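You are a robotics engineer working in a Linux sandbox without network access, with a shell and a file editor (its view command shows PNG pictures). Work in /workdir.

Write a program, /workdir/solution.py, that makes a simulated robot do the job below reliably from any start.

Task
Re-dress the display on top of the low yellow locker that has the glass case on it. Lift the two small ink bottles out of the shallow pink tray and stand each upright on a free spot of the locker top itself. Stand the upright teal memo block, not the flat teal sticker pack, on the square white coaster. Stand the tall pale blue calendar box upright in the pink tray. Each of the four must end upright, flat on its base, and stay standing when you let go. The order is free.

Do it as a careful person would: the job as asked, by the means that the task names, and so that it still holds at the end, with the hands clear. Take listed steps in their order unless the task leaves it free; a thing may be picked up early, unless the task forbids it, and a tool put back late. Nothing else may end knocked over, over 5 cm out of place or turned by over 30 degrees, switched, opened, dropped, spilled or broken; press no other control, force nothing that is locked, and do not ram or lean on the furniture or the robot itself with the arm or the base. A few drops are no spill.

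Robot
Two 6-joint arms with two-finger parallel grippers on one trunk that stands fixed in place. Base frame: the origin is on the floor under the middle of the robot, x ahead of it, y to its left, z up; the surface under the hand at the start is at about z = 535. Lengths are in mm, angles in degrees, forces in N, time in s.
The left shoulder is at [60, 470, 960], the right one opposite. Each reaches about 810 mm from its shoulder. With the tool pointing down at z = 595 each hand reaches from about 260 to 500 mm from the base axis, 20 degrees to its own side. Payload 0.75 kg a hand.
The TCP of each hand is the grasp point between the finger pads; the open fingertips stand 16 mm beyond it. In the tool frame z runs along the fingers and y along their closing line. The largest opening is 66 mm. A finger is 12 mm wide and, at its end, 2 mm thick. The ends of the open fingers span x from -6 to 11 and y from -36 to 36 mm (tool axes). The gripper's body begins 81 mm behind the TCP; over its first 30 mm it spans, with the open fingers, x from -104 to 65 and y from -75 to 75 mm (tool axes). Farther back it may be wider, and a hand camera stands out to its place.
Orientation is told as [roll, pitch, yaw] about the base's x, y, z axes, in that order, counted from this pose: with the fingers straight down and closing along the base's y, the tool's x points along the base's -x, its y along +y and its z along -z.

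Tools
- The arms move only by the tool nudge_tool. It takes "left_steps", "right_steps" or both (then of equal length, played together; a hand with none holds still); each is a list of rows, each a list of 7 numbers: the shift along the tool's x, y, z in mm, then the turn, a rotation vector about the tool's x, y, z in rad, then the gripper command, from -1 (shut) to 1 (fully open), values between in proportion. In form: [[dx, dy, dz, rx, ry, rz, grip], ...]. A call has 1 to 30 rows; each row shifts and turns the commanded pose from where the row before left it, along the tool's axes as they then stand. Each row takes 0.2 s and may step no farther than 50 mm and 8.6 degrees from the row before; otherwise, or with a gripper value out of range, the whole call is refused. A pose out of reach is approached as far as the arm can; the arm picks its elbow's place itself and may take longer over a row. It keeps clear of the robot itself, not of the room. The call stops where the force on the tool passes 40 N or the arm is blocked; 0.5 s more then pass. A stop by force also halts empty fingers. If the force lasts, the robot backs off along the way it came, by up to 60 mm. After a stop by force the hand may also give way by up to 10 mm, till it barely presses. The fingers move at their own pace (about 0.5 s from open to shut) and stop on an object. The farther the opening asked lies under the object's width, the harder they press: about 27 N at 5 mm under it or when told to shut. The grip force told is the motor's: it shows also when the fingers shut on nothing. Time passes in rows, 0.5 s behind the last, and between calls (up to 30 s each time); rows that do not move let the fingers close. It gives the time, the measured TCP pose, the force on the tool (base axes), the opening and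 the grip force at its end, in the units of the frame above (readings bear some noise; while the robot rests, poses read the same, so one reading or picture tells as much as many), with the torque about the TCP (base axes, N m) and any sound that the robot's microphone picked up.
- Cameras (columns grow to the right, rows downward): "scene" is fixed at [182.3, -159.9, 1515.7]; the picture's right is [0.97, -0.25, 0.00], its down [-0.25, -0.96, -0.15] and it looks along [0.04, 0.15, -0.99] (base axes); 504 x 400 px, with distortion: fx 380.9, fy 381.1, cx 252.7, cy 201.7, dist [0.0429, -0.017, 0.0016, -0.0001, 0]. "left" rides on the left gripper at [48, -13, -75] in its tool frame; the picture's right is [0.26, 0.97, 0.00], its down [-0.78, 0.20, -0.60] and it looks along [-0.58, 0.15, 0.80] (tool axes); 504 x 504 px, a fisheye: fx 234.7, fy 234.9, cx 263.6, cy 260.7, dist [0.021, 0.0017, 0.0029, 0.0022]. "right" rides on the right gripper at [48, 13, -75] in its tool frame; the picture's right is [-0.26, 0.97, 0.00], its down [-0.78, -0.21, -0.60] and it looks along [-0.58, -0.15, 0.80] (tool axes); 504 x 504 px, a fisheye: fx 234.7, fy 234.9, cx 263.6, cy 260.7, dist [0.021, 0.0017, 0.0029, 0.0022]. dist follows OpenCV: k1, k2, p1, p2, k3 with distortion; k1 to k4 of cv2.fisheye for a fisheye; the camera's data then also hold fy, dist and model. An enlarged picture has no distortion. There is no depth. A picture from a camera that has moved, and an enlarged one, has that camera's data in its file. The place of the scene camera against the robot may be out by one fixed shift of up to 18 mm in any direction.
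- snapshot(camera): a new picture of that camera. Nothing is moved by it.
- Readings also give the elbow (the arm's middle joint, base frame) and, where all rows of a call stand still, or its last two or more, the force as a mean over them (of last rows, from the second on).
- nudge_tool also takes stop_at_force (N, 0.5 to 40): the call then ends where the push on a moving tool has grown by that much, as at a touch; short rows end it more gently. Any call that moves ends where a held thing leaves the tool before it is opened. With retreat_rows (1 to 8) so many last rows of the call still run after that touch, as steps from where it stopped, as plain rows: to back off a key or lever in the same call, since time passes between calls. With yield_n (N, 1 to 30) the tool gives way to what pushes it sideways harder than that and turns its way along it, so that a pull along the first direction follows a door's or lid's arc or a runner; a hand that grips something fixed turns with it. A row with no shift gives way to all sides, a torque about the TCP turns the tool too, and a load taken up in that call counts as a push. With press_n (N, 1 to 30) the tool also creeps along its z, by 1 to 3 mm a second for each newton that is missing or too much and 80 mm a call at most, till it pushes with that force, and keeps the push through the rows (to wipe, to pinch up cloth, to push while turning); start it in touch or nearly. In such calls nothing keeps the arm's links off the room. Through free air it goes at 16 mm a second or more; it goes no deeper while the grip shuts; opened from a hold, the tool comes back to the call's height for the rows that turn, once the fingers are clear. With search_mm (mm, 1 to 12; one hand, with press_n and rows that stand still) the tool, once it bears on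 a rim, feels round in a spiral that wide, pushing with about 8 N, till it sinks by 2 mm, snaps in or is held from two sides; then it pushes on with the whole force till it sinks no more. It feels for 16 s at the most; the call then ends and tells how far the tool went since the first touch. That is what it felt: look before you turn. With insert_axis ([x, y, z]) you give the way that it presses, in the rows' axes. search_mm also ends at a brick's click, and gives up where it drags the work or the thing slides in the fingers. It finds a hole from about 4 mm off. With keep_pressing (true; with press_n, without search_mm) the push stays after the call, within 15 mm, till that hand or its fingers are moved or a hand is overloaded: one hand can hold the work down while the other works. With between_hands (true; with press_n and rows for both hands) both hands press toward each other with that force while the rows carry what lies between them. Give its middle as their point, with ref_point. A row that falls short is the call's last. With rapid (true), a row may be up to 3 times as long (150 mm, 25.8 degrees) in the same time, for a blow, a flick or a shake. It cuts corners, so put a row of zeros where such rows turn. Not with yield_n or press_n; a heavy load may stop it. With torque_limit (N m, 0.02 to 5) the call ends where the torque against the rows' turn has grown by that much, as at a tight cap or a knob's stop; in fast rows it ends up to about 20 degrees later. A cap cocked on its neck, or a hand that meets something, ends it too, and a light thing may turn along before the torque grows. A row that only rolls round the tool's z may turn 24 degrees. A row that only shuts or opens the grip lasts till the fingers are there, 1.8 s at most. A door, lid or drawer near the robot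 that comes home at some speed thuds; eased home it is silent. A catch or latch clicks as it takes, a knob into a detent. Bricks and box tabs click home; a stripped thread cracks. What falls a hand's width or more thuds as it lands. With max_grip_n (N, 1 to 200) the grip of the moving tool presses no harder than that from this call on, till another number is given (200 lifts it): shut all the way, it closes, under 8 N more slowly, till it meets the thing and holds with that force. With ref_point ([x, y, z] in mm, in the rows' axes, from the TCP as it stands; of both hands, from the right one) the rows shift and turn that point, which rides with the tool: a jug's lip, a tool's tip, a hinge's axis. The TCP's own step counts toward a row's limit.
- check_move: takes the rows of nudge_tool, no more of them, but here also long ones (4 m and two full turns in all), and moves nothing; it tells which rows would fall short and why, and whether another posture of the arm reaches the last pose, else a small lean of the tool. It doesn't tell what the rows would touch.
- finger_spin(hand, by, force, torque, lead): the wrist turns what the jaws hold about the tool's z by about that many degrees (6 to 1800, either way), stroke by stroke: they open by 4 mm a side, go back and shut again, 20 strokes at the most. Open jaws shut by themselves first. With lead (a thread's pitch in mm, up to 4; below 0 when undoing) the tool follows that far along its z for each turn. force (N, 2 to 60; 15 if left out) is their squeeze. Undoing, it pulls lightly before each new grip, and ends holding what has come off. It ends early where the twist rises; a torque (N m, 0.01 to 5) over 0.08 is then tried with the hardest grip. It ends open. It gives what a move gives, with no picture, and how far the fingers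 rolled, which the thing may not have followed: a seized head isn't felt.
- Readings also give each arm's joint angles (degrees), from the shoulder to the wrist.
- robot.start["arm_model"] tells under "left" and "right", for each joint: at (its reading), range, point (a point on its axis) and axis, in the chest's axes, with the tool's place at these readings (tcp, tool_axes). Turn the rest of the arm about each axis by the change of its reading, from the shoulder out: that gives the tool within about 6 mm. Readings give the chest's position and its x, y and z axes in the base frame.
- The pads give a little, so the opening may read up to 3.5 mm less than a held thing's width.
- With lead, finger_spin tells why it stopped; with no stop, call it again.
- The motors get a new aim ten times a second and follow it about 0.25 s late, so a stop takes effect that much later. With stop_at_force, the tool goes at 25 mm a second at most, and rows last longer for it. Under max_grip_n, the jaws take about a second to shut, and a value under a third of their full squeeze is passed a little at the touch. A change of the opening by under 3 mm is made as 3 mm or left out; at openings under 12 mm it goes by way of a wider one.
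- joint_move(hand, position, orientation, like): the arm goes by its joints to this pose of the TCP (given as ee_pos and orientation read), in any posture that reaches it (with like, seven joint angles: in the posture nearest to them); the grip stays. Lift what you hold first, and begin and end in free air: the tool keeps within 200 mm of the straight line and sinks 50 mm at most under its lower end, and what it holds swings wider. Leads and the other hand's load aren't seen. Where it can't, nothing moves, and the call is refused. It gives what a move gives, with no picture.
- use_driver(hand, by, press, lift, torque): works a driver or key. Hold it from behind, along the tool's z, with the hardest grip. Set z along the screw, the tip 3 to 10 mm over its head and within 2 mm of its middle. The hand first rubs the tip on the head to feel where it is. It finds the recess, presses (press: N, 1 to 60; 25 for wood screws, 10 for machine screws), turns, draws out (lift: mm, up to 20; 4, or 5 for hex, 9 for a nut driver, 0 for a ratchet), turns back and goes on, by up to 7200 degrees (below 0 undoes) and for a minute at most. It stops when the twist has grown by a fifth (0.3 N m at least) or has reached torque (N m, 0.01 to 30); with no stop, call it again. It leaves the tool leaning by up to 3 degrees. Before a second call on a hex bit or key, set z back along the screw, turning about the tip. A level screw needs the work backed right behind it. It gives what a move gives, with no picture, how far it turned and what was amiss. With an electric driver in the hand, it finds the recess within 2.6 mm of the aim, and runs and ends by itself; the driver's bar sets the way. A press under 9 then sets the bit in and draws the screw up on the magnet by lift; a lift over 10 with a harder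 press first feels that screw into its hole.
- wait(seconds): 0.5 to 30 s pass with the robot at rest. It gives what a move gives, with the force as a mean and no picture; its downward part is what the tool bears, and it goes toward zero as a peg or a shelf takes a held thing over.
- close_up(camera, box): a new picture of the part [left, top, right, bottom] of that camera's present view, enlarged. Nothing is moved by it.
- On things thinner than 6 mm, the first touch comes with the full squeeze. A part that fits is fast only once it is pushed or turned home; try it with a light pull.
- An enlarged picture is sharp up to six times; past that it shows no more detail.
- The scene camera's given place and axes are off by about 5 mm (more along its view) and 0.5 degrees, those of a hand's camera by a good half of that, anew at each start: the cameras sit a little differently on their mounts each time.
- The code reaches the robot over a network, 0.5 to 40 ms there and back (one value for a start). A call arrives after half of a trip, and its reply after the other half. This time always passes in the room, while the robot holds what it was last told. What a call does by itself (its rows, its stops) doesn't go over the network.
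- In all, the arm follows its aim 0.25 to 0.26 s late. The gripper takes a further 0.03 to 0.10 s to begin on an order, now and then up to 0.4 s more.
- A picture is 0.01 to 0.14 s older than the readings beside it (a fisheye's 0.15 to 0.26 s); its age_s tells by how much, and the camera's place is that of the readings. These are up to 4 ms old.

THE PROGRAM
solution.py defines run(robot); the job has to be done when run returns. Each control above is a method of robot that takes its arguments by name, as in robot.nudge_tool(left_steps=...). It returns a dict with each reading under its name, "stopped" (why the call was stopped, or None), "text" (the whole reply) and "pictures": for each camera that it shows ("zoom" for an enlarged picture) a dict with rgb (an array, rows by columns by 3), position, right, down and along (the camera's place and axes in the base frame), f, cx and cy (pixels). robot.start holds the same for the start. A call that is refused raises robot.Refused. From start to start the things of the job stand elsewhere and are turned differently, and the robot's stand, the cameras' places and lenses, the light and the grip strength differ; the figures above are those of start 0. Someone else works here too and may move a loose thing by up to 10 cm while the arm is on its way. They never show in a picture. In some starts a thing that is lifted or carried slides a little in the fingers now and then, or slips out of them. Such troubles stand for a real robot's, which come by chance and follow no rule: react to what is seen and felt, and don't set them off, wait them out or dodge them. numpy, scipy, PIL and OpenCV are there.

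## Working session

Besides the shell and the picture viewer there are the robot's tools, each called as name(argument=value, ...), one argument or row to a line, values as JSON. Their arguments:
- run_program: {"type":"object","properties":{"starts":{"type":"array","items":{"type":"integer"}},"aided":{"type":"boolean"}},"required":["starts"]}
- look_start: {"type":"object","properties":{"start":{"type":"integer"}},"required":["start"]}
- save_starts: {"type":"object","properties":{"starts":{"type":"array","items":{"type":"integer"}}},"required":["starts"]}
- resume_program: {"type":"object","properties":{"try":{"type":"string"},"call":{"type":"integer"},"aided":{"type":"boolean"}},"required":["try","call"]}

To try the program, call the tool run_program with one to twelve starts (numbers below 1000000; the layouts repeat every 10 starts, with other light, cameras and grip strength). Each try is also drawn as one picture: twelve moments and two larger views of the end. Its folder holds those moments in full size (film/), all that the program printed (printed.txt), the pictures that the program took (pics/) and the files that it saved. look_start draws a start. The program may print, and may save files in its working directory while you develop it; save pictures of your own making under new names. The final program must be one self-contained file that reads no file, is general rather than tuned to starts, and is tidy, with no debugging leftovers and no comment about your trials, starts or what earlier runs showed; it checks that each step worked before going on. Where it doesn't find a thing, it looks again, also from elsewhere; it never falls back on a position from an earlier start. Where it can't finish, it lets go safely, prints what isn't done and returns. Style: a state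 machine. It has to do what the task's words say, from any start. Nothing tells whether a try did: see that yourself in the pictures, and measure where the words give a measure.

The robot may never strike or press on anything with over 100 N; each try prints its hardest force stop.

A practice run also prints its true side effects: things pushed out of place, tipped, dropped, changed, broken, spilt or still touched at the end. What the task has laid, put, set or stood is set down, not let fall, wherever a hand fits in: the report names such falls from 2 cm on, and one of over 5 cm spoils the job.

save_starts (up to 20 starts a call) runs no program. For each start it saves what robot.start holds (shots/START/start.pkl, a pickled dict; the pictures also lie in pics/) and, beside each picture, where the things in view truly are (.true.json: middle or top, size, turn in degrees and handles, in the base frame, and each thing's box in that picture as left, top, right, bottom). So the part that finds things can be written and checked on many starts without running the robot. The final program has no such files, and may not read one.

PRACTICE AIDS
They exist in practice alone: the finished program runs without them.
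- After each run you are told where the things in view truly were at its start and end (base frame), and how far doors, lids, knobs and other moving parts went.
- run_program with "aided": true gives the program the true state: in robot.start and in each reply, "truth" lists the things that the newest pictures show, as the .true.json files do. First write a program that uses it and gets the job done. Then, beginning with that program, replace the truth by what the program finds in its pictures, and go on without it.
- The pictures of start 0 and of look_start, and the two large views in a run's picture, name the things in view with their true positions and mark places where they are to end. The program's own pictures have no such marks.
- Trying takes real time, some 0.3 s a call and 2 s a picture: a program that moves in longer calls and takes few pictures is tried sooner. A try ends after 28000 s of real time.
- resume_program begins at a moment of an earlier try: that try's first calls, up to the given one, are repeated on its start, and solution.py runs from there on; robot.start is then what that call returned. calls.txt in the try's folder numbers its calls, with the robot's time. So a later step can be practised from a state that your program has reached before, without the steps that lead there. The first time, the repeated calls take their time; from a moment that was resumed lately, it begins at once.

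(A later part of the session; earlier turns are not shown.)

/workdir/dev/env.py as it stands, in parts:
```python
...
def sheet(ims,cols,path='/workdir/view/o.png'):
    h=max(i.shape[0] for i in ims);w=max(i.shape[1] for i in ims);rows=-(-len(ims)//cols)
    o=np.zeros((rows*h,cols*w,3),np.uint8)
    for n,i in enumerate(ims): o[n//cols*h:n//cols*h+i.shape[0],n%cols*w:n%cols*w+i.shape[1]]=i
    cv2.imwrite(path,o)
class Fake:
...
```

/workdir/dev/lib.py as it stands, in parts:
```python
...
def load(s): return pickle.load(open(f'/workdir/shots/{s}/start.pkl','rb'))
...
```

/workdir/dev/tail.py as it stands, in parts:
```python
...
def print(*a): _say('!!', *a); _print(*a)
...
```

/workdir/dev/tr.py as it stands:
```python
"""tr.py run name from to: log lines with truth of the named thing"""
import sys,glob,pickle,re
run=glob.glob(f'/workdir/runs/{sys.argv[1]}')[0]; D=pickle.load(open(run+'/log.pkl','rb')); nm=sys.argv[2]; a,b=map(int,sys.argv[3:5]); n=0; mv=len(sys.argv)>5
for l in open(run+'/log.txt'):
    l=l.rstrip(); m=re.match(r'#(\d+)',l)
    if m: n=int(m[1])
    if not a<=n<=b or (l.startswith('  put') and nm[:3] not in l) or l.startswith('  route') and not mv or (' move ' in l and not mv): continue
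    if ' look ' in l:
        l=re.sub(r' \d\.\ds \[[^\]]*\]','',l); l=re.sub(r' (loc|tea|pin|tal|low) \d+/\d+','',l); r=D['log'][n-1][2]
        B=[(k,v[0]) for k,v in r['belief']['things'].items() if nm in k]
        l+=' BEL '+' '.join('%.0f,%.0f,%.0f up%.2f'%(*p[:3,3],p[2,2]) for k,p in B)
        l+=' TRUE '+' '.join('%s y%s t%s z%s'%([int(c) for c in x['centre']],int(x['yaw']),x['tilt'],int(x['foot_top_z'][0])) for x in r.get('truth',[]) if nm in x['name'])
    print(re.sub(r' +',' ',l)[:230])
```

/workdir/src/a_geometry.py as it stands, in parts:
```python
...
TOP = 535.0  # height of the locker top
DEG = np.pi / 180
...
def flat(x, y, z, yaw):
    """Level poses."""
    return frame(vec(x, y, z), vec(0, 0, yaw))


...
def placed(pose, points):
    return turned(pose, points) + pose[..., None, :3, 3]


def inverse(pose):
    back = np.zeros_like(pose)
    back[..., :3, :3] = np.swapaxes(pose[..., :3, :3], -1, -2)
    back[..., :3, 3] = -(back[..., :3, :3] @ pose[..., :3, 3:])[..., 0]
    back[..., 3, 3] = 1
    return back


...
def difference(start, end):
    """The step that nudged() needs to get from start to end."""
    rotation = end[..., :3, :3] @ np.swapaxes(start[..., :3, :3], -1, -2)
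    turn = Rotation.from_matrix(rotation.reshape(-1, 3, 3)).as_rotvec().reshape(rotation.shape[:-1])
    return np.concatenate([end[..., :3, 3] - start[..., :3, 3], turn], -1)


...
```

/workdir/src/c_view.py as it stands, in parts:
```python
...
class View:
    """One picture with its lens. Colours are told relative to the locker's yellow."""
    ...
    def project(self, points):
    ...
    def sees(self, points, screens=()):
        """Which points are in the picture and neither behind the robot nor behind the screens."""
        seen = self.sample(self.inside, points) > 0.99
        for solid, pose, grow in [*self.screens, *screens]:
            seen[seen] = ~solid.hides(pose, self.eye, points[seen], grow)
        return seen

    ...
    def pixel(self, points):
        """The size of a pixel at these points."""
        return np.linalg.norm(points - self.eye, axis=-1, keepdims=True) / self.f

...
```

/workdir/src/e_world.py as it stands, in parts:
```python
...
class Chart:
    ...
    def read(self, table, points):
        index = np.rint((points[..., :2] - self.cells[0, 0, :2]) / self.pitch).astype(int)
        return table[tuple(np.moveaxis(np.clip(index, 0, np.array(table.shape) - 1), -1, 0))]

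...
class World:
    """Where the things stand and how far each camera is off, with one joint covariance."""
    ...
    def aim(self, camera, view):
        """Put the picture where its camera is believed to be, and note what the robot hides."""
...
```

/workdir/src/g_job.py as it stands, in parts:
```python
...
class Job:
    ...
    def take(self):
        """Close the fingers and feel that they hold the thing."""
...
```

View /workdir/view/o.png

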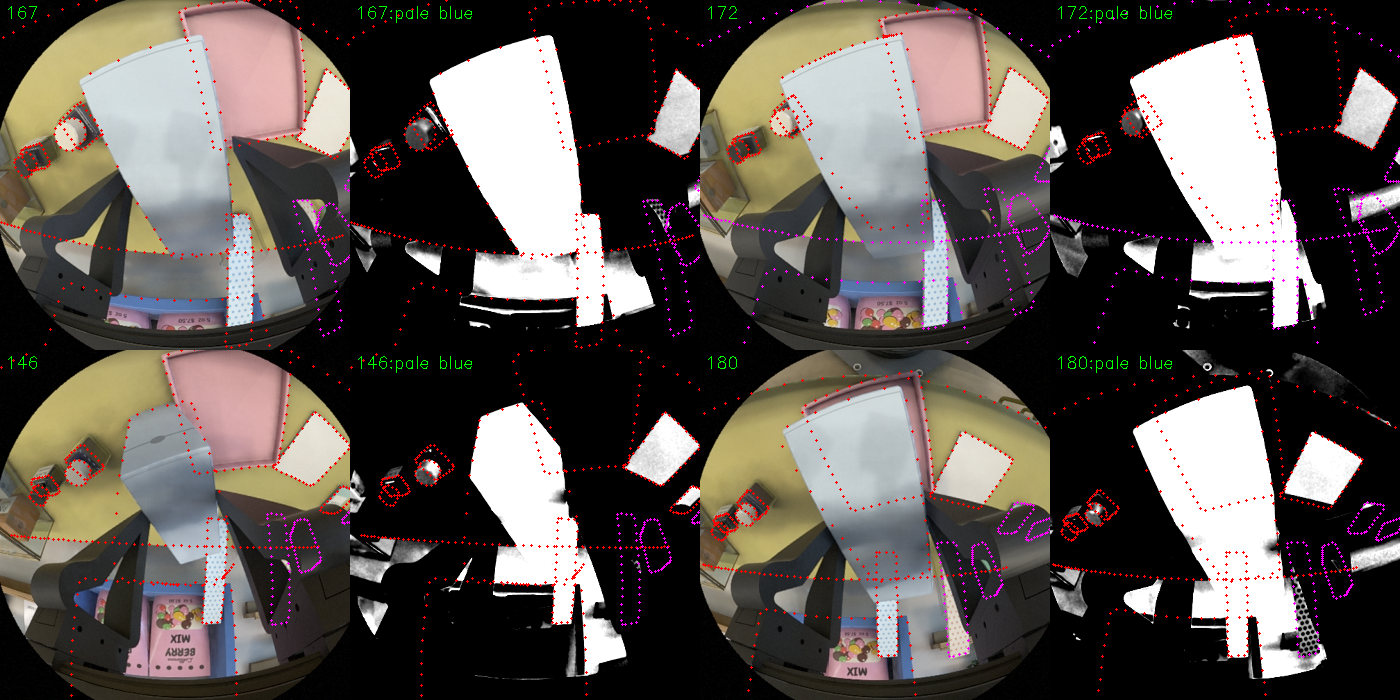

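```bash
cd /workdir && python3 dev/tr.py 010_start0 bottle 1 60 | cut -c1-200 | grep -v '^==' | head -30; echo ...;  python3 dev/tr.py 010_start0 bottle 136 156 | cut -c1-220| grep -v '^=='; echo ---5; python3 dev/tr.py 010_start5 bottle 4 9 | grep -v '^=='; python3 dev/tr.py 010_start5 bottle 70 82 m| grep -v '^=='| cut -c1-200;  echo ---6; python3 dev/tr.py 010_start6 bottle 46 61| grep -v '^=='
```

```text
#3 look s tra 100/100 coa 100/100 cal 100/100 BEL TRUE [375, -190, 567] y-166 t0 z539 [357, -122, 567] y-166 t0 z539
 put white-capped bottle [ 360. -132. 539.] yaw 104 up 1.00 score 0.71
 put black-capped bottle [ 378. -201. 539.] yaw 16 up 1.00 score 0.68
#5 look r tra 100/95 coa 94/100 cal 88/86 whi 76/92 bla 96/59 BEL 361,-133,539 up1.00 378,-202,539 up1.00 TRUE [375, -190, 567] y-166 t0 z539 [357, -122, 567] y-166 t0 z539
#8 look l tra 89/60 coa 100/100 mem 100/100 whi 66/85 bla 82/40 BEL 361,-131,539 up1.00 378,-200,539 up1.00 TRUE [375, -190, 567] y-166 t0 z539 [357, -122, 567] y-166 t0 z539
pick white-capped bottle 0.7s cost 5.2 right at [ 360.8 -131.2 538.9] tool z [-0.03, 0.1, -0.99] q [ 46.8 12.9 71.5 8. 30.8 -71.4]
 put white-capped bottle [ 360. -129. 539.] yaw 16 up 1.00 score 0.71
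#12 look r tra 95/95 coa 71/92 mem 90/55 whi 81/90 bla 100/58 BEL 361,-132,539 up1.00 378,-200,539 up1.00 TRUE [375, -190, 567] y-166 t0 z539 [357, -122, 567] y-166 t0 z539
pick white-capped bottle 0.8s cost 4.9 right at [ 360.8 -132.1 538.9] tool z [-0.02, 0.1, -0.99] q [ 47.3 13.4 72.2 8.5 30.2 110.7]
#15 look r tra 100/82 coa 100/36 cal 82/68 whi 79/92 bla 88/59 BEL 361,-132,539 up1.00 379,-200,539 up1.00 TRUE [375, -190, 567] y-166 t0 z539 [357, -122, 567] y-166 t0 z539
#19 look r tra 100/65 cal 93/62 whi 86/90 bla 89/69 BEL 361,-132,539 up1.00 379,-200,539 up1.00 TRUE [375, -190, 567] y-166 t0 z539 [357, -122, 567] y-166 t0 z539
 put white-capped bottle [ 360. -129. 539.] yaw 96 up 1.00 score 0.64
#21 look r tra 100/56 cal 90/40 whi 68/76 bla 68/69 BEL 361,-132,539 up1.00 379,-200,539 up1.00 TRUE [375, -190, 567] y-166 t0 z539 [357, -122, 567] y-166 t0 z539
!! approach: the fingers could not be set round the white-capped bottle
#24 look r tra 100/76 cal 90/60 whi 76/92 bla 96/64 BEL 361,-132,539 up1.00 379,-200,539 up1.00 TRUE [375, -190, 567] y-166 t0 z539 [357, -122, 567] y-166 t0 z539
#27 look s tra 100/100 coa 100/100 mem 97/100 cal 100/100 whi 57/95 bla 100/59 BEL 361,-132,539 up1.00 379,-200,539 up1.00 TRUE [375, -190, 567] y-166 t0 z539 [357, -122, 567] y-166 t0 z539
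pick white-capped bottle 0.7s cost 10.3 right at [ 361.2 -131.8 539. ] tool z [0.1, 0.01, -0.99] q [ 50.9 14.2 75.1 -10.3 26.1 47.8]
 put white-capped bottle [ 363. -132. 539.] yaw 8 up 1.00 score 0.78
#29 look r tra 100/89 coa 100/50 cal 82/57 whi 81/88 bla 79/57 BEL 361,-132,539 up1.00 379,-200,539 up1.00 TRUE [375, -190, 567] y-166 t0 z539 [357, -122, 567] y-166 t0 z539
pick white-capped bottle 0.7s cost 9.0 right at [ 360.9 -132. 539. ] tool z [0.1, 0.02, -0.99] q [ 50.6 13.7 73.4 -10.1 28. -136.8]
#32 look r tra 97/86 coa 100/42 mem 57/17 whi 87/92 bla 84/59 BEL 361,-132,539 up1.00 379,-200,539 up1.00 TRUE [375, -190, 567] y-166 t0 z539 [357, -122, 567] y-166 t0 z539
#35 look r tra 100/76 coa 100/31 whi 88/85 bla 81/38 BEL 361,-132,539 up1.00 379,-200,539 up1.00 TRUE [375, -190, 567] y-166 t0 z539 [357, -122, 567] y-166 t0 z539
#39 look r tra 100/76 coa 92/34 whi 88/85 bla 80/35 BEL 361,-132,539 up1.00 379,-200,539 up1.00 TRUE [375, -190, 567] y-166 t0 z539 [357, -122, 567] y-166 t0 z539
#43 look r tra 100/63 coa 33/31 whi 85/80 bla 87/19 BEL 361,-132,539 up1.00 379,-200,539 up1.00 TRUE [375, -190, 567] y-166 t0 z539 [357, -122, 567] y-166 t0 z539
 put white-capped bottle [ 361.8 -132.8 538.9] yaw 15 up 1.00 score 0.69
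 put white-capped bottle [ 364.6 -132. 560.7] yaw 15 up 1.00 score 0.60
#48 look r tra 95/50 coa 61/34 whi 79/69 bla 88/21 hold [ -3.4 -1. 37.1 -179.8 1. -6.6] BEL 365,-132,564 up1.00 379,-200,539 up1.00 TRUE [375, -190, 567] y-166 t0 z539 [361, -122, 593] y-166 t0 z565
#51 look r tra 66/37 coa 0/10 whi 88/61 bla 69/61 hold [ -3.7 -1. 36.5 -179.2 1.6 -7.9] BEL 470,-303,569 up1.00 379,-200,539 up1.00 TRUE [375, -190, 567] y-166 t0 z539 [467, -291, 594] y149 t1 z565
 put white-capped bottle [ 479.1 -305.5 548.5] yaw -29 up 0.94 score 0.75
 put black-capped bottle [ 399. -225. 539.] yaw 144 up 1.00 score 0.43
...
#136 look r tra 100/35 bla 89/45 hold [ -2. -2. 34.1 -123.7 -127.9 0.6] BEL 523,-347,552 up-0.00 443,-298,543 up1.00 TRUE [438, -286, 572] y179 t5 z542 [487, -296, 563] y164 t0 z535
!! set_down: the black-capped bottle could not be lined up over the locker
 put black-capped bottle [ 443.6 -292.7 561.7] yaw -0 up 0.99 score 0.71
#140 look r tra 100/37 bla 89/45 hold [ -1.9 -2.1 34. -123.4 -127.9 0.5] BEL 523,-347,552 up-0.00 444,-298,564 up1.00 TRUE [438, -285, 593] y179 t5 z563 [488, -296, 563] y164 t0 z535
#142 look r tra 100/39 bla 89/45 hold [ -1.8 -2.2 34. -123.2 -128. 0.4] BEL 523,-347,552 up-0.00 457,-298,567 up1.00 TRUE [451, -286, 596] y179 t6 z566 [495, -297, 563] y167 t0 z535
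 put black-capped bottle [ 454.6 -292.6 547.5] yaw 0 up 0.97 score 0.72
#146 look r tra 100/35 bla 89/45 hold [ -1.7 -2.2 34. -122.9 -128.1 0.4] BEL 523,-347,552 up-0.00 455,-299,551 up1.00 TRUE [450, -286, 580] y180 t5 z550 [496, -297, 563] y168 t0 z535
 put black-capped bottle [ 454.4 -294.7 536.9] yaw 1 up 0.98 score 0.75
#150 look r tra 100/31 bla 89/45 hold [ -1.7 -2.2 33.9 -122.8 -128.2 0.6] BEL 523,-347,552 up-0.00 455,-300,541 up1.00 TRUE [449, -287, 569] y-180 t5 z540 [500, -298, 563] y168 t0 z535
 put black-capped bottle [ 455.9 -299.6 535. ] yaw -0 up 1.00 score 0.75
 put black-capped bottle [ 459. -294. 535.] yaw 0 up 1.00 score 0.83
#155 look r tra 100/50 bla 96/61 BEL 523,-348,552 up-0.00 459,-296,535 up1.00 TRUE [453, -285, 563] y180 t0 z535 [519, -299, 563] y167 t0 z535
pick white-capped bottle 0.1s cost 1000.0
!! No safe grasp for the white-capped bottle as it stands.
pick calendar box 0.2s cost 2.0 right at [ 299. -365.2 535.3] tool z [-0.31, -0.01, -0.95] q [ 22.7 28.9 107.9 7.2 30.2 8.2]
 put white-capped bottle [ 503.3 -312.9 556. ] yaw 8 up 0.00 score 0.59
---5
 put white-capped bottle [369. -87. 539.] yaw 8 up 1.00 score 0.60
 put black-capped bottle [300. -87. 539.] yaw 88 up 1.00 score 0.73
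#5 look r tra 100/100 coa 97/100 cal 100/70 whi 78/90 bla 92/59 BEL 368,-87,539 up1.00 299,-87,539 up1.00 TRUE [309, -98, 567] y89 t0 z539 [379, -98, 567] y89 t0 z539
pick white-capped bottle 1.5s cost 18.5 right at [368.3 -87.1 539. ] tool z [0.21, 0.03, -0.98] q [ 52. 12.2 70.6 -15.2 22.4 55.9]
 put white-capped bottle [369. -87. 539.] yaw 88 up 1.00 score 0.61
#7 look r tra 100/95 coa 100/52 cal 100/84 whi 57/83 bla 84/61 BEL 368,-87,539 up1.00 299,-87,539 up1.00 TRUE [309, -98, 567] y89 t0 z539 [379, -98, 567] y89 t0 z539
 put white-capped bottle [372. -87. 539.] yaw 96 up 1.00 score 0.66
#9 look r tra 100/67 coa 100/21 cal 84/38 whi 75/88 bla 90/58 BEL 368,-87,539 up1.00 299,-87,539 up1.00 TRUE [309, -98, 567] y89 t0 z539 [379, -98, 567] y89 t0 z539
!! approach: the fingers could not be set round the white-capped bottle
#70 move r 8 [299.1 -87.3 575.7] err [ 2.5 2.4 3.3 0.4 -0.3 -0.2] F [ -7.6 -10.7 9.9] w 65.9
#71 move r 2 [299.1 -87.3 575.7] err [ 0.3 0.7 1.4 -0. 0.2 -0.1] F [-5.5 -9.2 9.3] w 65.9
#72 move r 2 [299.1 -87.3 575.7] err [0.6 0.6 0.4 0. 0.1 0. ] F [2.6 5. 2.3] w 65.9
#73 look r tra 100/63 coa 88/68 mem 37/60 cal 100/16 bla 88/61 BEL 486,-216,535 up1.00 299,-87,539 up1.00 TRUE [309, -98, 567] y89 t0 z539 [496, -227, 563] y58 t0 z535
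 put black-capped bottle [299.3 -87.3 538.7] yaw 87 up 1.00 score 0.86
#75 move r 5 [299.2 -86.4 600.5] err [-3.9 -3.9 -4.6 -0.6 0.4 -0.1] F [ 6.4 9.9 -15.4] w 33.3
#76 move r 2 [299.2 -86.4 600.5] err [ 0.7 -2. -1.2 -0.4 0.1 0.4] F [-2.1 -2.4 -8.7] w 33.3
#77 move r 2 [299.2 -86.4 600.5] err [-0.4 2.3 0.5 0.5 -0.1 -0.5] F [ 7.1 9. -12.7] w 33.3
 put black-capped bottle [299.6 -95.7 563.2] yaw 87 up 0.94 score 0.80
#78 look r tra 100/52 coa 100/31 mem 83/30 cal 100/22 bla 95/50 hold [ 13.3 -2.1 37. -1.3 -159.8 1.7] BEL 486,-216,535 up1.00 300,-96,563 up0.94 TRUE [311, -95, 591] y88 t1 z563 [496, -227, 563] y58 t
!! carry: there is no clear way for the right hand
#80 move r 2 [298. -84. 607.4] err [-1.1 -0.4 -1.5 0. 0.2 0.1] F [ 7.4 11.7 -16. ] w 33.3
#81 move r 2 [298. -84. 607.4] err [ 0. -0.8 -0.5 -0.1 -0.1 0.2] F [ 6.2 10. -13.7] w 33.3
 put black-capped bottle [299.7 -96.9 566.5] yaw 88 up 0.93 score 0.83
#82 look r tra 100/54 coa 100/34 mem 100/25 cal 100/22 bla 95/50 hold [ 13.4 -2.1 36.8 -1.6 -160. 1.8] BEL 486,-216,535 up1.00 300,-97,570 up0.94 TRUE [310, -96, 598] y88 t1 z569 [496, -227, 563] y58 
 route 1.0s [298. -84. 652.] [ 245. -205. 652.] [ 281. -332. 652.] [ 281. -332. 602.]
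---6
#49 look r tra 100/77 coa 0/10 bla 73/61 BEL 454,-219,535 up1.00 296,-191,539 up1.00 TRUE [297, -181, 567] y140 t0 z539 [453, -207, 563] y152 t0 z535
#53 look r tra 100/62 bla 53/66 BEL 454,-219,535 up1.00 296,-191,539 up1.00 TRUE [297, -181, 567] y140 t0 z539 [453, -207, 563] y152 t0 z535
#57 look r tra 100/60 bla 35/66 BEL 454,-219,535 up1.00 296,-191,539 up1.00 TRUE [297, -181, 567] y140 t0 z539 [453, -207, 563] y152 t0 z535
!! approach: the black-capped bottle is not seen where it should be
#60 look r tra 100/87 coa 0/10 mem 14/17 bla 79/57 BEL 454,-219,535 up1.00 296,-191,539 up1.00 TRUE [297, -181, 567] y140 t0 z539 [453, -207, 563] y152 t0 z535
```

```bash
cd /workdir && cat > dev/bset.py <<'E'
"""collect hand pictures of standing bottles with true poses (in the believed frame)"""
exec(open('/workdir/dev/env.py').read())
S=[]
for run in sorted(glob.glob('/workdir/runs/008*')+glob.glob('/workdir/runs/010*')):
    D=pickle.load(open(run+'/log.pkl','rb')); s=int(run.split('start')[1]); w=World(Fake(D['start'])); cams={c.name:c for c in [w.scene,*w.arms]}
    white=None
    for i,(name,k,r) in enumerate(D['log']):
        if name!='snapshot':
            for a in w.arms: a.take(r)
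            continue
        b=r['belief']; T=r['truth']; cam=cams[k['camera']]; cam.error=difference(cam.read,b['view']@inverse(cam.mount))
        tr=[x for x in T if 'drying' in x['name']]
        if not tr or 'tray' not in b['things']: continue
        v=View(r['pictures'][k['camera']]); w.aim(cam,v)
        off=b['things']['tray'][0][:3,3]-np.r_[tr[0]['centre'][:2],TOP]; off[2]=0
        for x in T:
            if 'bottle' in x['name'] and x['tilt']<1 and x['foot_top_z'][0]<540:
                p=flat(*(np.r_[x['centre'][:2],x['foot_top_z'][0]]+off),x['yaw']*DEG)
                near=[n for n in b['things'] if 'bottle' in n and np.linalg.norm(b['things'][n][0][:3,3]-p[:3,3])<9]
                if near and v.sees(placed(p,np.array([[0,0,50.]])))[0]: S.append(dict(run=run[-12:],n=i+1,name=near[0],pose=p,bel=b['things'][near[0]][0],sight=b['things'][near[0]][1],pic=r['pictures'][k['camera']],view=v.pose,screens=v.screens,cam=k['camera'],others=b['things']))
for s in S: s['screens']=[(x.corners,p,g) for x,p,g in s['screens']]
pickle.dump(S,open('/workdir/dev/bset.pkl','wb')); print(len(S))
E
python3 dev/bset.py && cat > dev/v.py <<'E'
exec(open('/workdir/dev/env.py').read())
S=pickle.load(open('dev/bset.pkl','rb')); rs=np.random.RandomState(1); ims=[]
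for nm in 'wb':
  C=[s for s in S if s['name'][0]==nm and s['cam']!='scene' and np.linalg.norm(s['view'][:3,3]-s['pose'][:3,3])<215]
  for i in rs.permutation(len(C))[:14]:
    s=C[i]; v=View(s['pic']); v.pose=s['view']; c=placed(s['pose'],np.array([[0,0,28.]])); u,w=v.project(c); h=int(48/v.pixel(c)[0,0])
    M=np.float32([[100/h,0,100-u[0]*100/h],[0,100/h,100-w[0]*100/h]])
    ims.append(cv2.warpAffine(np.uint8(255*(v.rgb[:,:,::-1]/255)**.75),M,(200,200),flags=cv2.INTER_CUBIC))
sheet(ims,7)
E
python3 dev/v.py
```

```text
529
```

View /workdir/view/o.png

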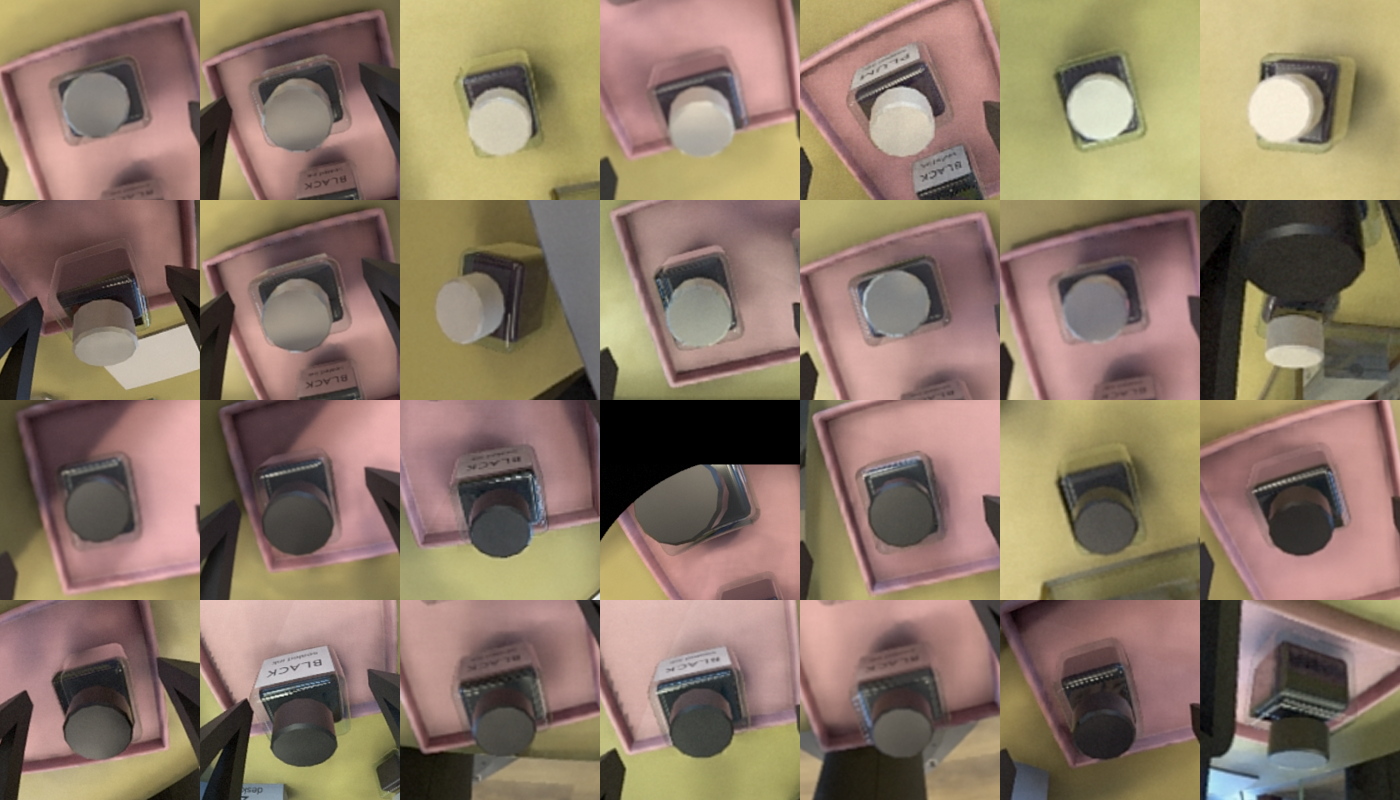

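```bash
cd /workdir && ls && ls src dev && wc -l src/*.py && cat src/a_geometry.py src/b_things.py src/c_view.py
```

```text
dev
pics
runs
shots
solution.py
src
start0
view
dev:
bset.pkl
bset.py
build.sh
col.py
col2.py
env.py
err.pkl
fit0.py
fric.py
kin.py
lag.py
layouts.json
lib.py
meas.py
mont.py
ov.py
rep.py
show.py
slides.py
summ.py
t_arm.py
t_bot.py
t_chart.py
t_det.py
t_like.py
t_log.py
t_plan.py
tail.py
tr.py
v.py

src:
a_geometry.py
b_things.py
c_view.py
d_arm.py
e_world.py
f_plan.py
g_job.py
  166 src/a_geometry.py
   88 src/b_things.py
  172 src/c_view.py
  165 src/d_arm.py
  312 src/e_world.py
  181 src/f_plan.py
  287 src/g_job.py
 1371 total
"""Re-dress the display on the yellow locker.

The arms read their own pose only roughly, so every picture is matched against
the outlines of the known things: one filter keeps the poses of the things and
the errors of the cameras. A state machine then moves one thing at a time and
looks again after every step. Lengths are in mm, angles in rad.
"""
import itertools

import cv2
import numpy as np
from scipy.spatial import ConvexHull
from scipy.spatial.transform import Rotation

TOP = 535.0  # height of the locker top
DEG = np.pi / 180
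TOOL_DOWN = np.diag([-1.0, 1.0, -1.0, 1.0])
HANDS = ("left", "right")
BARRED = 1000.0  # the cost of what cannot be done


# ------------------------------------------------------------------ geometry

def frame(shift=(0, 0, 0), turn=(0, 0, 0)):
    """Poses (..., 4, 4) from shifts and rotation vectors."""
    shift, turn = np.broadcast_arrays(np.asarray(shift, float), np.asarray(turn, float))
    pose = np.zeros(shift.shape[:-1] + (4, 4))
    rotation = Rotation.from_rotvec(turn.reshape(-1, 3).copy()).as_matrix()
    pose[..., :3, :3] = rotation.reshape(shift.shape + (3,))
    pose[..., :3, 3] = shift
    pose[..., 3, 3] = 1
    return pose


def vec(x, y, z):
    return np.stack(np.broadcast_arrays(x, y, z), -1).astype(float)


def flat(x, y, z, yaw):
    """Level poses."""
    return frame(vec(x, y, z), vec(0, 0, yaw))


def grid(*axes):
    """All combinations of the given values, one flat array for each."""
    return [a.ravel() for a in np.meshgrid(*axes, indexing="ij")]


def unit(v):
    return v / (np.linalg.norm(v, axis=-1, keepdims=True) + 1e-12)


def ramp(x, zero, one):
    return np.clip((x - zero) / (one - zero), 0, 1)


def closeness(gap, wanted):
    """A cost that grows as a gap shrinks below the wanted one, and bars a touch."""
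    return 8 * ramp(gap, wanted, 0) ** 2 + BARRED * (gap < 2) * (1.1 - gap / 20)


def turned(pose, vectors):
    return vectors @ np.swapaxes(pose[..., :3, :3], -1, -2)


def placed(pose, points):
    return turned(pose, points) + pose[..., None, :3, 3]


def inverse(pose):
    back = np.zeros_like(pose)
    back[..., :3, :3] = np.swapaxes(pose[..., :3, :3], -1, -2)
    back[..., :3, 3] = -(back[..., :3, :3] @ pose[..., :3, 3:])[..., 0]
    back[..., 3, 3] = 1
    return back


def nudged(pose, step):
    """The pose shifted by step[:3] and turned about its own origin by step[3:] (base axes)."""
    step = np.asarray(step, float)
    new = frame(turn=step[..., 3:]) @ pose
    new[..., :3, 3] = pose[..., :3, 3] + step[..., :3]
    return new


def difference(start, end):
    """The step that nudged() needs to get from start to end."""
    rotation = end[..., :3, :3] @ np.swapaxes(start[..., :3, :3], -1, -2)
    turn = Rotation.from_matrix(rotation.reshape(-1, 3, 3)).as_rotvec().reshape(rotation.shape[:-1])
    return np.concatenate([end[..., :3, 3] - start[..., :3, 3], turn], -1)


def offset(start, end):
    """How far apart two poses are; a degree counts about as much as a millimetre."""
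    return np.linalg.norm(difference(start, end) * (1, 1, 1, 50, 50, 50), axis=-1)


def between(start, end, spin, shares):
    """Poses along the straight line from start to end that turn by spin about the vertical."""
    rest = difference(start, nudged(end, (0, 0, 0, 0, 0, -spin)))
    return nudged(nudged(start, shares[:, None] * rest), shares[:, None] * (0, 0, 0, 0, 0, spin))


def raised(pose, height):
    return frame(vec(0, 0, height)) @ pose


def block(x, y, z):
    """Corners of a box; each argument is a (low, high) pair or a centred size."""
    spans = [(-s / 2, s / 2) if np.isscalar(s) else s for s in (x, y, z)]
    return np.array(list(itertools.product(*spans)), float)


def drum(radius, low, high):
    angle, z = grid(np.arange(12) * 30 * DEG, [low, high])
    return vec(radius * np.cos(angle), radius * np.sin(angle), z)


class Solid:
    """A convex piece. One with a colour shows in pictures; one without is clear glass or robot."""

    def __init__(self, corners, colour=None, pitch=11.0, keep=None, roughness=0.4):
        hull = ConvexHull(corners)
        self.corners, self.colour, self.roughness = corners, colour, roughness
        self.centre = corners.mean(0)
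        self.radius = np.linalg.norm(corners - self.centre, axis=1).max()
        self.planes = np.unique(hull.equations.round(5) + 0.0, axis=0)
        points, tangents, faces = [], [], []
        for i, others in enumerate(hull.neighbors):
            for j in others[others > i]:
                normals = hull.equations[[i, j], :3]
                a, b = corners[np.intersect1d(hull.simplices[i], hull.simplices[j])]
                if normals[0] @ normals[1] > 0.9999 or (keep and not keep(a, b)):
                    continue
                count = max(1, round(np.linalg.norm(b - a) / pitch))
                points += [a + (b - a) * (k + 0.5) / count for k in range(count)]
                tangents += [unit(b - a)] * count
                faces += [normals] * count
        self.points, self.tangents, self.faces = map(np.array, (points, tangents, faces))
        self.skin = np.vstack([corners, self.points])

    def outline(self, pose, eye):
        """Edge points, their outward directions as seen from eye, and which lie on the silhouette."""
        points = placed(pose, self.points)
        sight = points - eye
        first, second = (turned(pose, self.faces[:, k]) for k in (0, 1))
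        rim = ((first * sight).sum(-1) < 0) != ((second * sight).sum(-1) < 0)
        outward = unit(np.cross(turned(pose, self.tangents), sight))
        outward *= np.sign((outward * (first + second)).sum(-1, keepdims=True))
        return points, outward, rim

    def distance(self, pose, points):
        """Distance of points from the piece, negative inside (a lower bound off its edges)."""
        local = placed(inverse(pose), points)
        return (local @ self.planes[:, :3].T + self.planes[:, 3]).max(-1)

    def hides(self, pose, eye, points, grow=0.0):
        """Which points cannot be seen from eye for this piece."""
        back = inverse(pose)
        start, end = (placed(back, p) @ self.planes[:, :3].T + self.planes[:, 3] - grow
                      for p in (eye[None], points))
        share = start / (start - end + 1e-12)
        enter = np.where(start > 0, np.where(end < 0, share, 2), 0).max(-1)
        leave = np.where((start <= 0) & (end > 0), share, 1).min(-1)
        return enter < leave


# -------------------------------------------------------------------- things

class Thing:
    """A known shape (origin in the middle of its base) and where it is believed to be."""

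    def __init__(self, name, solids, size=None, period=180):
        self.name, self.solids, self.size = name, solids, size
        self.period = period * DEG  # it looks the same after this turn
        self.furniture = name == "locker"
        self.shown = [s for s in solids if s.colour]
        self.skin = np.vstack([s.skin for s in solids])
        self.pose = None
        self.known = False  # found, and not missed since
        self.handled = False  # it may have been knocked over
        self.hold = None  # its pose in the tool frame while it is held
        self.visible = 0.0  # share of its outline that the last picture could show
        self.sighting = 0.0  # share of that which the picture confirmed
        self.pitch = 3.0 if self.shown[-1].radius < 30 else 5.0  # of the grid it is sought on

    @property
    def middle(self):
        return placed(self.pose, self.solids[0].centre[None])[0]

    @property
    def upright(self):
        return self.pose[2, 2] > np.cos(10 * DEG)

    @property
    def in_sight(self):
        """Whether the last picture showed it where it is believed to be."""
        return self.visible >= 0.15 and self.sighting >= 0.5

    def fits(self, opening):
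        """Whether fingers this far apart can be holding it."""
        return min(abs(opening + 1.5 - width) for width in self.size) < 4

    def rests(self):
        """The ways in which it can lie on a level surface, the upright one first."""
        if self.size is None:
            return [np.eye(4)]
        ways = [frame(turn=turn) @ frame(-vec(0, 0, self.size[2] / 2))
                for turn in ((90 * DEG, 0, 0), (0, 90 * DEG, 0))]
        return [np.eye(4)] + [raised(way, -placed(way, self.skin)[:, 2].min()) for way in ways]


def carton(name, size, colour, movable=False, period=180):
    solid = Solid(block(size[0], size[1], (0, size[2])), colour)
    return Thing(name, [solid], size if movable else None, period)


def bottle(name, body_colour, cap_colour):
    solids = [Solid(block(42, 34, (0, 38))),
              Solid(block(37, 29, (27, 36)), body_colour, 6, roughness=1.2),
              Solid(drum(13, 42, 56), cap_colour, 7)]
    return Thing(name, solids, (42, 34, 56))


def bookmark_glass(name, height, lean, middle, colour):
    strips = placed(frame(middle, (0, lean * DEG, 0)), block(7, 36, 200))
    return Thing(name, [Solid(drum(34, 0, height)), Solid(strips, colour, 14, roughness=2)], period=1)


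LOCKER_DEPTH = 400.0


def make_things():
    def long_top_edge(a, b):
        return a[2] == b[2] == 0 and a[0] == b[0]

    locker = Solid(block(LOCKER_DEPTH, 1100, (-400, 0)), "yellow", 20, long_top_edge)
    wall = Solid(block((LOCKER_DEPTH / 2 + 22, 400), 1800, (0, 900)), pitch=2000)
    shelf = Solid(block((151, 312), 322, (110, 750)), "shelf blue", 25, lambda a, b: min(a[2], b[2]) < 750, 3)
    margin = Solid(block((151, 312), 440, (110, 750)), pitch=25)
    return [
        Thing("locker", [locker, shelf, margin, wall]),
        carton("tray", (139.4, 109.4, 13.4), "pink"),
        carton("coaster", (95, 95, 4), "white", period=90),
        carton("memo block", (85, 30, 100), "teal", True),
        carton("calendar box", (120, 45, 110), "pale blue", True),
        bottle("white-capped bottle", "ink or white", "white"),
        bottle("black-capped bottle", "ink", "ink"),
        carton("teal sticker pack", (55, 75, 8), "mint"),
        carton("pink sticker pack", (55, 75, 8), "salmon"),
        bookmark_glass("tall glass", 130, 15, (13, 0, 105), "cream"),
        bookmark_glass("low glass", 75, 28, (31, 0, 98), "pale blue"),
    ]


# ------------------------------------------------------------------ pictures

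def lens_pose(picture):
    axes = np.array([picture[k] for k in ("right", "down", "along")], float).T
    return frame(picture["position"], Rotation.from_matrix(axes).as_rotvec())


def patches(pixels, gap):
    """The groups of these pixels that lie within gap of each other, the largest first."""
    groups = cv2.connectedComponents(cv2.dilate(pixels.astype(np.uint8), np.ones((gap, gap))))[1] * pixels
    sizes = np.bincount(groups.ravel())[1:]
    return [groups == 1 + k for k in np.argsort(-sizes) if sizes[k] > 20]


def hull(pixels):
    filled = np.zeros(pixels.shape, np.uint8)
    return cv2.fillConvexPoly(filled, cv2.convexHull(cv2.findNonZero(pixels.astype(np.uint8))), 1) > 0


def largest_patch(pixels):
    groups = patches(cv2.medianBlur(pixels.astype(np.uint8), 3) > 0, 13)
    return (hull(groups[0]) if groups else np.zeros(pixels.shape)).astype(np.float32)


class View:
    """One picture with its lens. Colours are told relative to the locker's yellow."""

    def __init__(self, picture):
        self.lens = picture
        self.f = picture["f"]
        self.pose = lens_pose(picture)
        self.screens = []  # (solid, pose, grow) of the robot's parts
        self.rgb = picture["rgb"].astype(np.float32)
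        self.colours = self.classify()
        self.inside = np.zeros(self.rgb.shape[:2], np.float32)
        self.inside[3:-3, 3:-3] = 1
        if picture.get("model") == "fisheye":
            row, column = np.indices(self.inside.shape)
            self.inside *= np.hypot(column - picture["cx"], row - picture["cy"]) < 1.11 * self.f

    def classify(self):
        """For each colour, how well each pixel fits it (0 to 1)."""
        log = np.log(cv2.GaussianBlur(self.rgb, (0, 0), 0.7) + 6)
        light, red, blue = log[..., 1], log[..., 0] - log[..., 1], log[..., 2] - log[..., 1]
        top = (blue < -0.35) & (np.abs(red - 0.07) < 0.2) & (light > np.log(50))
        if top.sum() > 500:
            top &= light >= np.percentile(light[top], 40)
            typical = [np.median(c[top]) for c in (light, red, blue)]
        else:
            typical = np.log(150), 0.1, -0.56
        light, red, blue = (c - np.float32(t) for c, t in zip((light, red, blue), typical))
        blue = blue * np.float32(-0.56 / typical[2])

        def band(x, a, b, c, d):
            return np.minimum(ramp(x, a, b), ramp(x, d, c))

        lit = ramp(light, -1.6, -1.3)
        pale = ramp(blue, 0.22, 0.36) * ramp(light, -1.0, -0.7)
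        yellow = ramp(blue, 0.28, 0.16) * band(red, -0.28, -0.18, 0.1, 0.18) * lit
        pink = ramp(red, 0.07, 0.16) * ramp(blue, 0.16, 0.3) * ramp(light + red, -1.4, -1.1)
        ground = np.maximum(yellow, pink)
        return {
            "yellow": yellow,
            "pink": pink,
            "teal": ramp(red, -0.25, -0.36) * band(blue, 0.08, 0.2, 0.62, 0.75) * lit,
            "white": pale * band(red, -0.26, -0.19, 0.0, 0.07),
            "cream": pale * band(red, -0.16, -0.11, 0.07, 0.14),
            "pale blue": pale * band(red, -0.42, -0.32, -0.07, 0.0) * ramp(blue, 0.3, 0.48),
            "mint": pale * band(red, -0.4, -0.33, -0.17, -0.1) * ramp(blue, 0.66, 0.58),
            "salmon": pale * band(red, 0.0, 0.06, 0.18, 0.25),
            "ink": ramp(light + red, -0.15, -0.5) * (1 - ground),
            "ink or white": 1 - ground,
            "shelf blue": largest_patch((blue - red > 1.02) & (blue > 0.68) & (lit > 0.5)),
            "ground": ground,
        }

    @property
    def eye(self):
        return self.pose[:3, 3]

    def project(self, points):
        lens = self.lens
        x, y, z = np.moveaxis(((points - self.eye) @ self.pose[:3, :3]).astype(np.float32), -1, 0)
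        k = [float(v) for v in lens.get("dist", [0] * 5)]
        if lens.get("model") == "fisheye":
            radius = np.hypot(x, y) + 1e-6
            angle = np.arctan2(radius, z)
            r2 = angle * angle
            scale = angle * (1 + r2 * (k[0] + r2 * (k[1] + r2 * (k[2] + r2 * k[3])))) / radius
            x, y = x * scale, y * scale
        else:
            x, y = (np.clip(c / np.maximum(z, 1), -2, 2) for c in (x, y))
            r2 = x * x + y * y
            scale = 1 + r2 * (k[0] + r2 * (k[1] + r2 * k[4]))
            x, y = (x * scale + 2 * k[2] * x * y + k[3] * (r2 + 2 * x * x),
                    y * scale + 2 * k[3] * x * y + k[2] * (r2 + 2 * y * y))
        return x * self.f + lens["cx"], y * lens.get("fy", self.f) + lens["cy"]

    def sample(self, image, points):
        """The image's values where these points appear."""
        shape = points.shape[:-1]
        count = int(np.prod(shape))
        maps = [np.resize(c.astype(np.float32), (count // 1024 + 1, 1024))
                for c in self.project(points)]
        values = cv2.remap(image, *maps, cv2.INTER_LINEAR)
        return values.reshape((-1,) + image.shape[2:])[:count].reshape(shape + image.shape[2:])

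    def sees(self, points, screens=()):
        """Which points are in the picture and neither behind the robot nor behind the screens."""
        seen = self.sample(self.inside, points) > 0.99
        for solid, pose, grow in [*self.screens, *screens]:
            seen[seen] = ~solid.hides(pose, self.eye, points[seen], grow)
        return seen

    def mask(self, solids):
        """The pixels that these (solid, pose) pairs cover."""
        covered = np.zeros(self.inside.shape, np.float32)
        for solid, pose in solids:
            points = placed(pose, solid.skin)
            points = points[unit(points - self.eye) @ self.pose[:3, 2] > 0.2]
            if len(points):
                hull = cv2.convexHull(np.stack(self.project(points), -1).round().astype(np.int32))
                cv2.fillConvexPoly(covered, hull, 1)
        return covered

    def pixel(self, points):
        """The size of a pixel at these points."""
        return np.linalg.norm(points - self.eye, axis=-1, keepdims=True) / self.f

    def edges(self, colour, points, outward, reach):
        """How many pixels outward of each point this colour ends, and where an end was found."""
        step = outward * self.pixel(points)
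        offsets = np.arange(-reach - 3, reach + 3.1, 0.5)
        lines = points[:, None] + step[:, None] * offsets[:, None]
        fit = self.sample(self.colours[colour], lines)
        mean = (fit[:, :-4] + fit[:, 1:-3] + fit[:, 2:-2] + fit[:, 3:-1] + fit[:, 4:]) / 5
        drop = mean[:, :-8] - mean[:, 8:] + 0.2 * (fit[:, 5:-7] - fit[:, 7:-5])
        best = np.argmax(drop * (1 - 0.4 * np.abs(offsets[6:-6]) / reach), 1)
        found = drop[np.arange(len(points)), best] > 0.45
        where = offsets[6:-6][best]
        for _ in range(2):  # the share of the inner colour, blind to shade on the background
            across = where[:, None] + np.arange(-3, 3.1, 0.5)
            rgb = self.sample(self.rgb, points[:, None] + step[:, None] * across[..., None])
            outer = rgb[:, -2:].mean(1)
            contrast = rgb[:, :3].mean(1) - outer
            probe = contrast - 0.8 * unit(outer) * (contrast * unit(outer)).sum(1, keepdims=True)
            share = ((rgb[:, 2:-2] - outer[:, None]) * probe[:, None]).sum(2)
            share /= (contrast * probe).sum(1, keepdims=True) + 1e-6
            where = where - 2.25 + 0.5 * np.clip(share, 0, 1).sum(1)
        found &= np.linalg.norm(contrast, axis=1) > 12
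        found &= self.sample(self.inside, points + step * (where[:, None] + 2)) > 0.99
        return where, found

    def likeness(self, thing, poses, colours):
        """For many poses: how well the thing's colours fill its outline and end there."""
        product = 1
        for solid in thing.shown:
            points, outward, rim = solid.outline(poses, self.eye)
            sight = unit(points - self.eye)
            for other in thing.shown:
                if other is not solid:
                    rim &= ~other.hides(poses, self.eye, points + 200 * sight * (other.colour == solid.colour))
            weight = rim * np.linalg.norm(np.cross(turned(poses, solid.tangents), sight), axis=-1)
            margin = outward * np.maximum(max(2.5, solid.radius / 45), 1.5 * self.pixel(points))
            inner, outer = np.zeros((2,) + rim.shape)
            image = colours[solid.colour]
            around = (1 - 0.8 * image) * (1 if thing.furniture else 0.6 + 0.4 * self.colours["ground"])
            inner[rim] = self.sample(image, (points - margin)[rim])
            outer[rim] = self.sample(around, (points + margin)[rim])
            product = product * ((weight * inner * outer).sum(-1) + 0.3) / (weight.sum(-1) + 1)
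        return product ** (1 / len(thing.shown))
```

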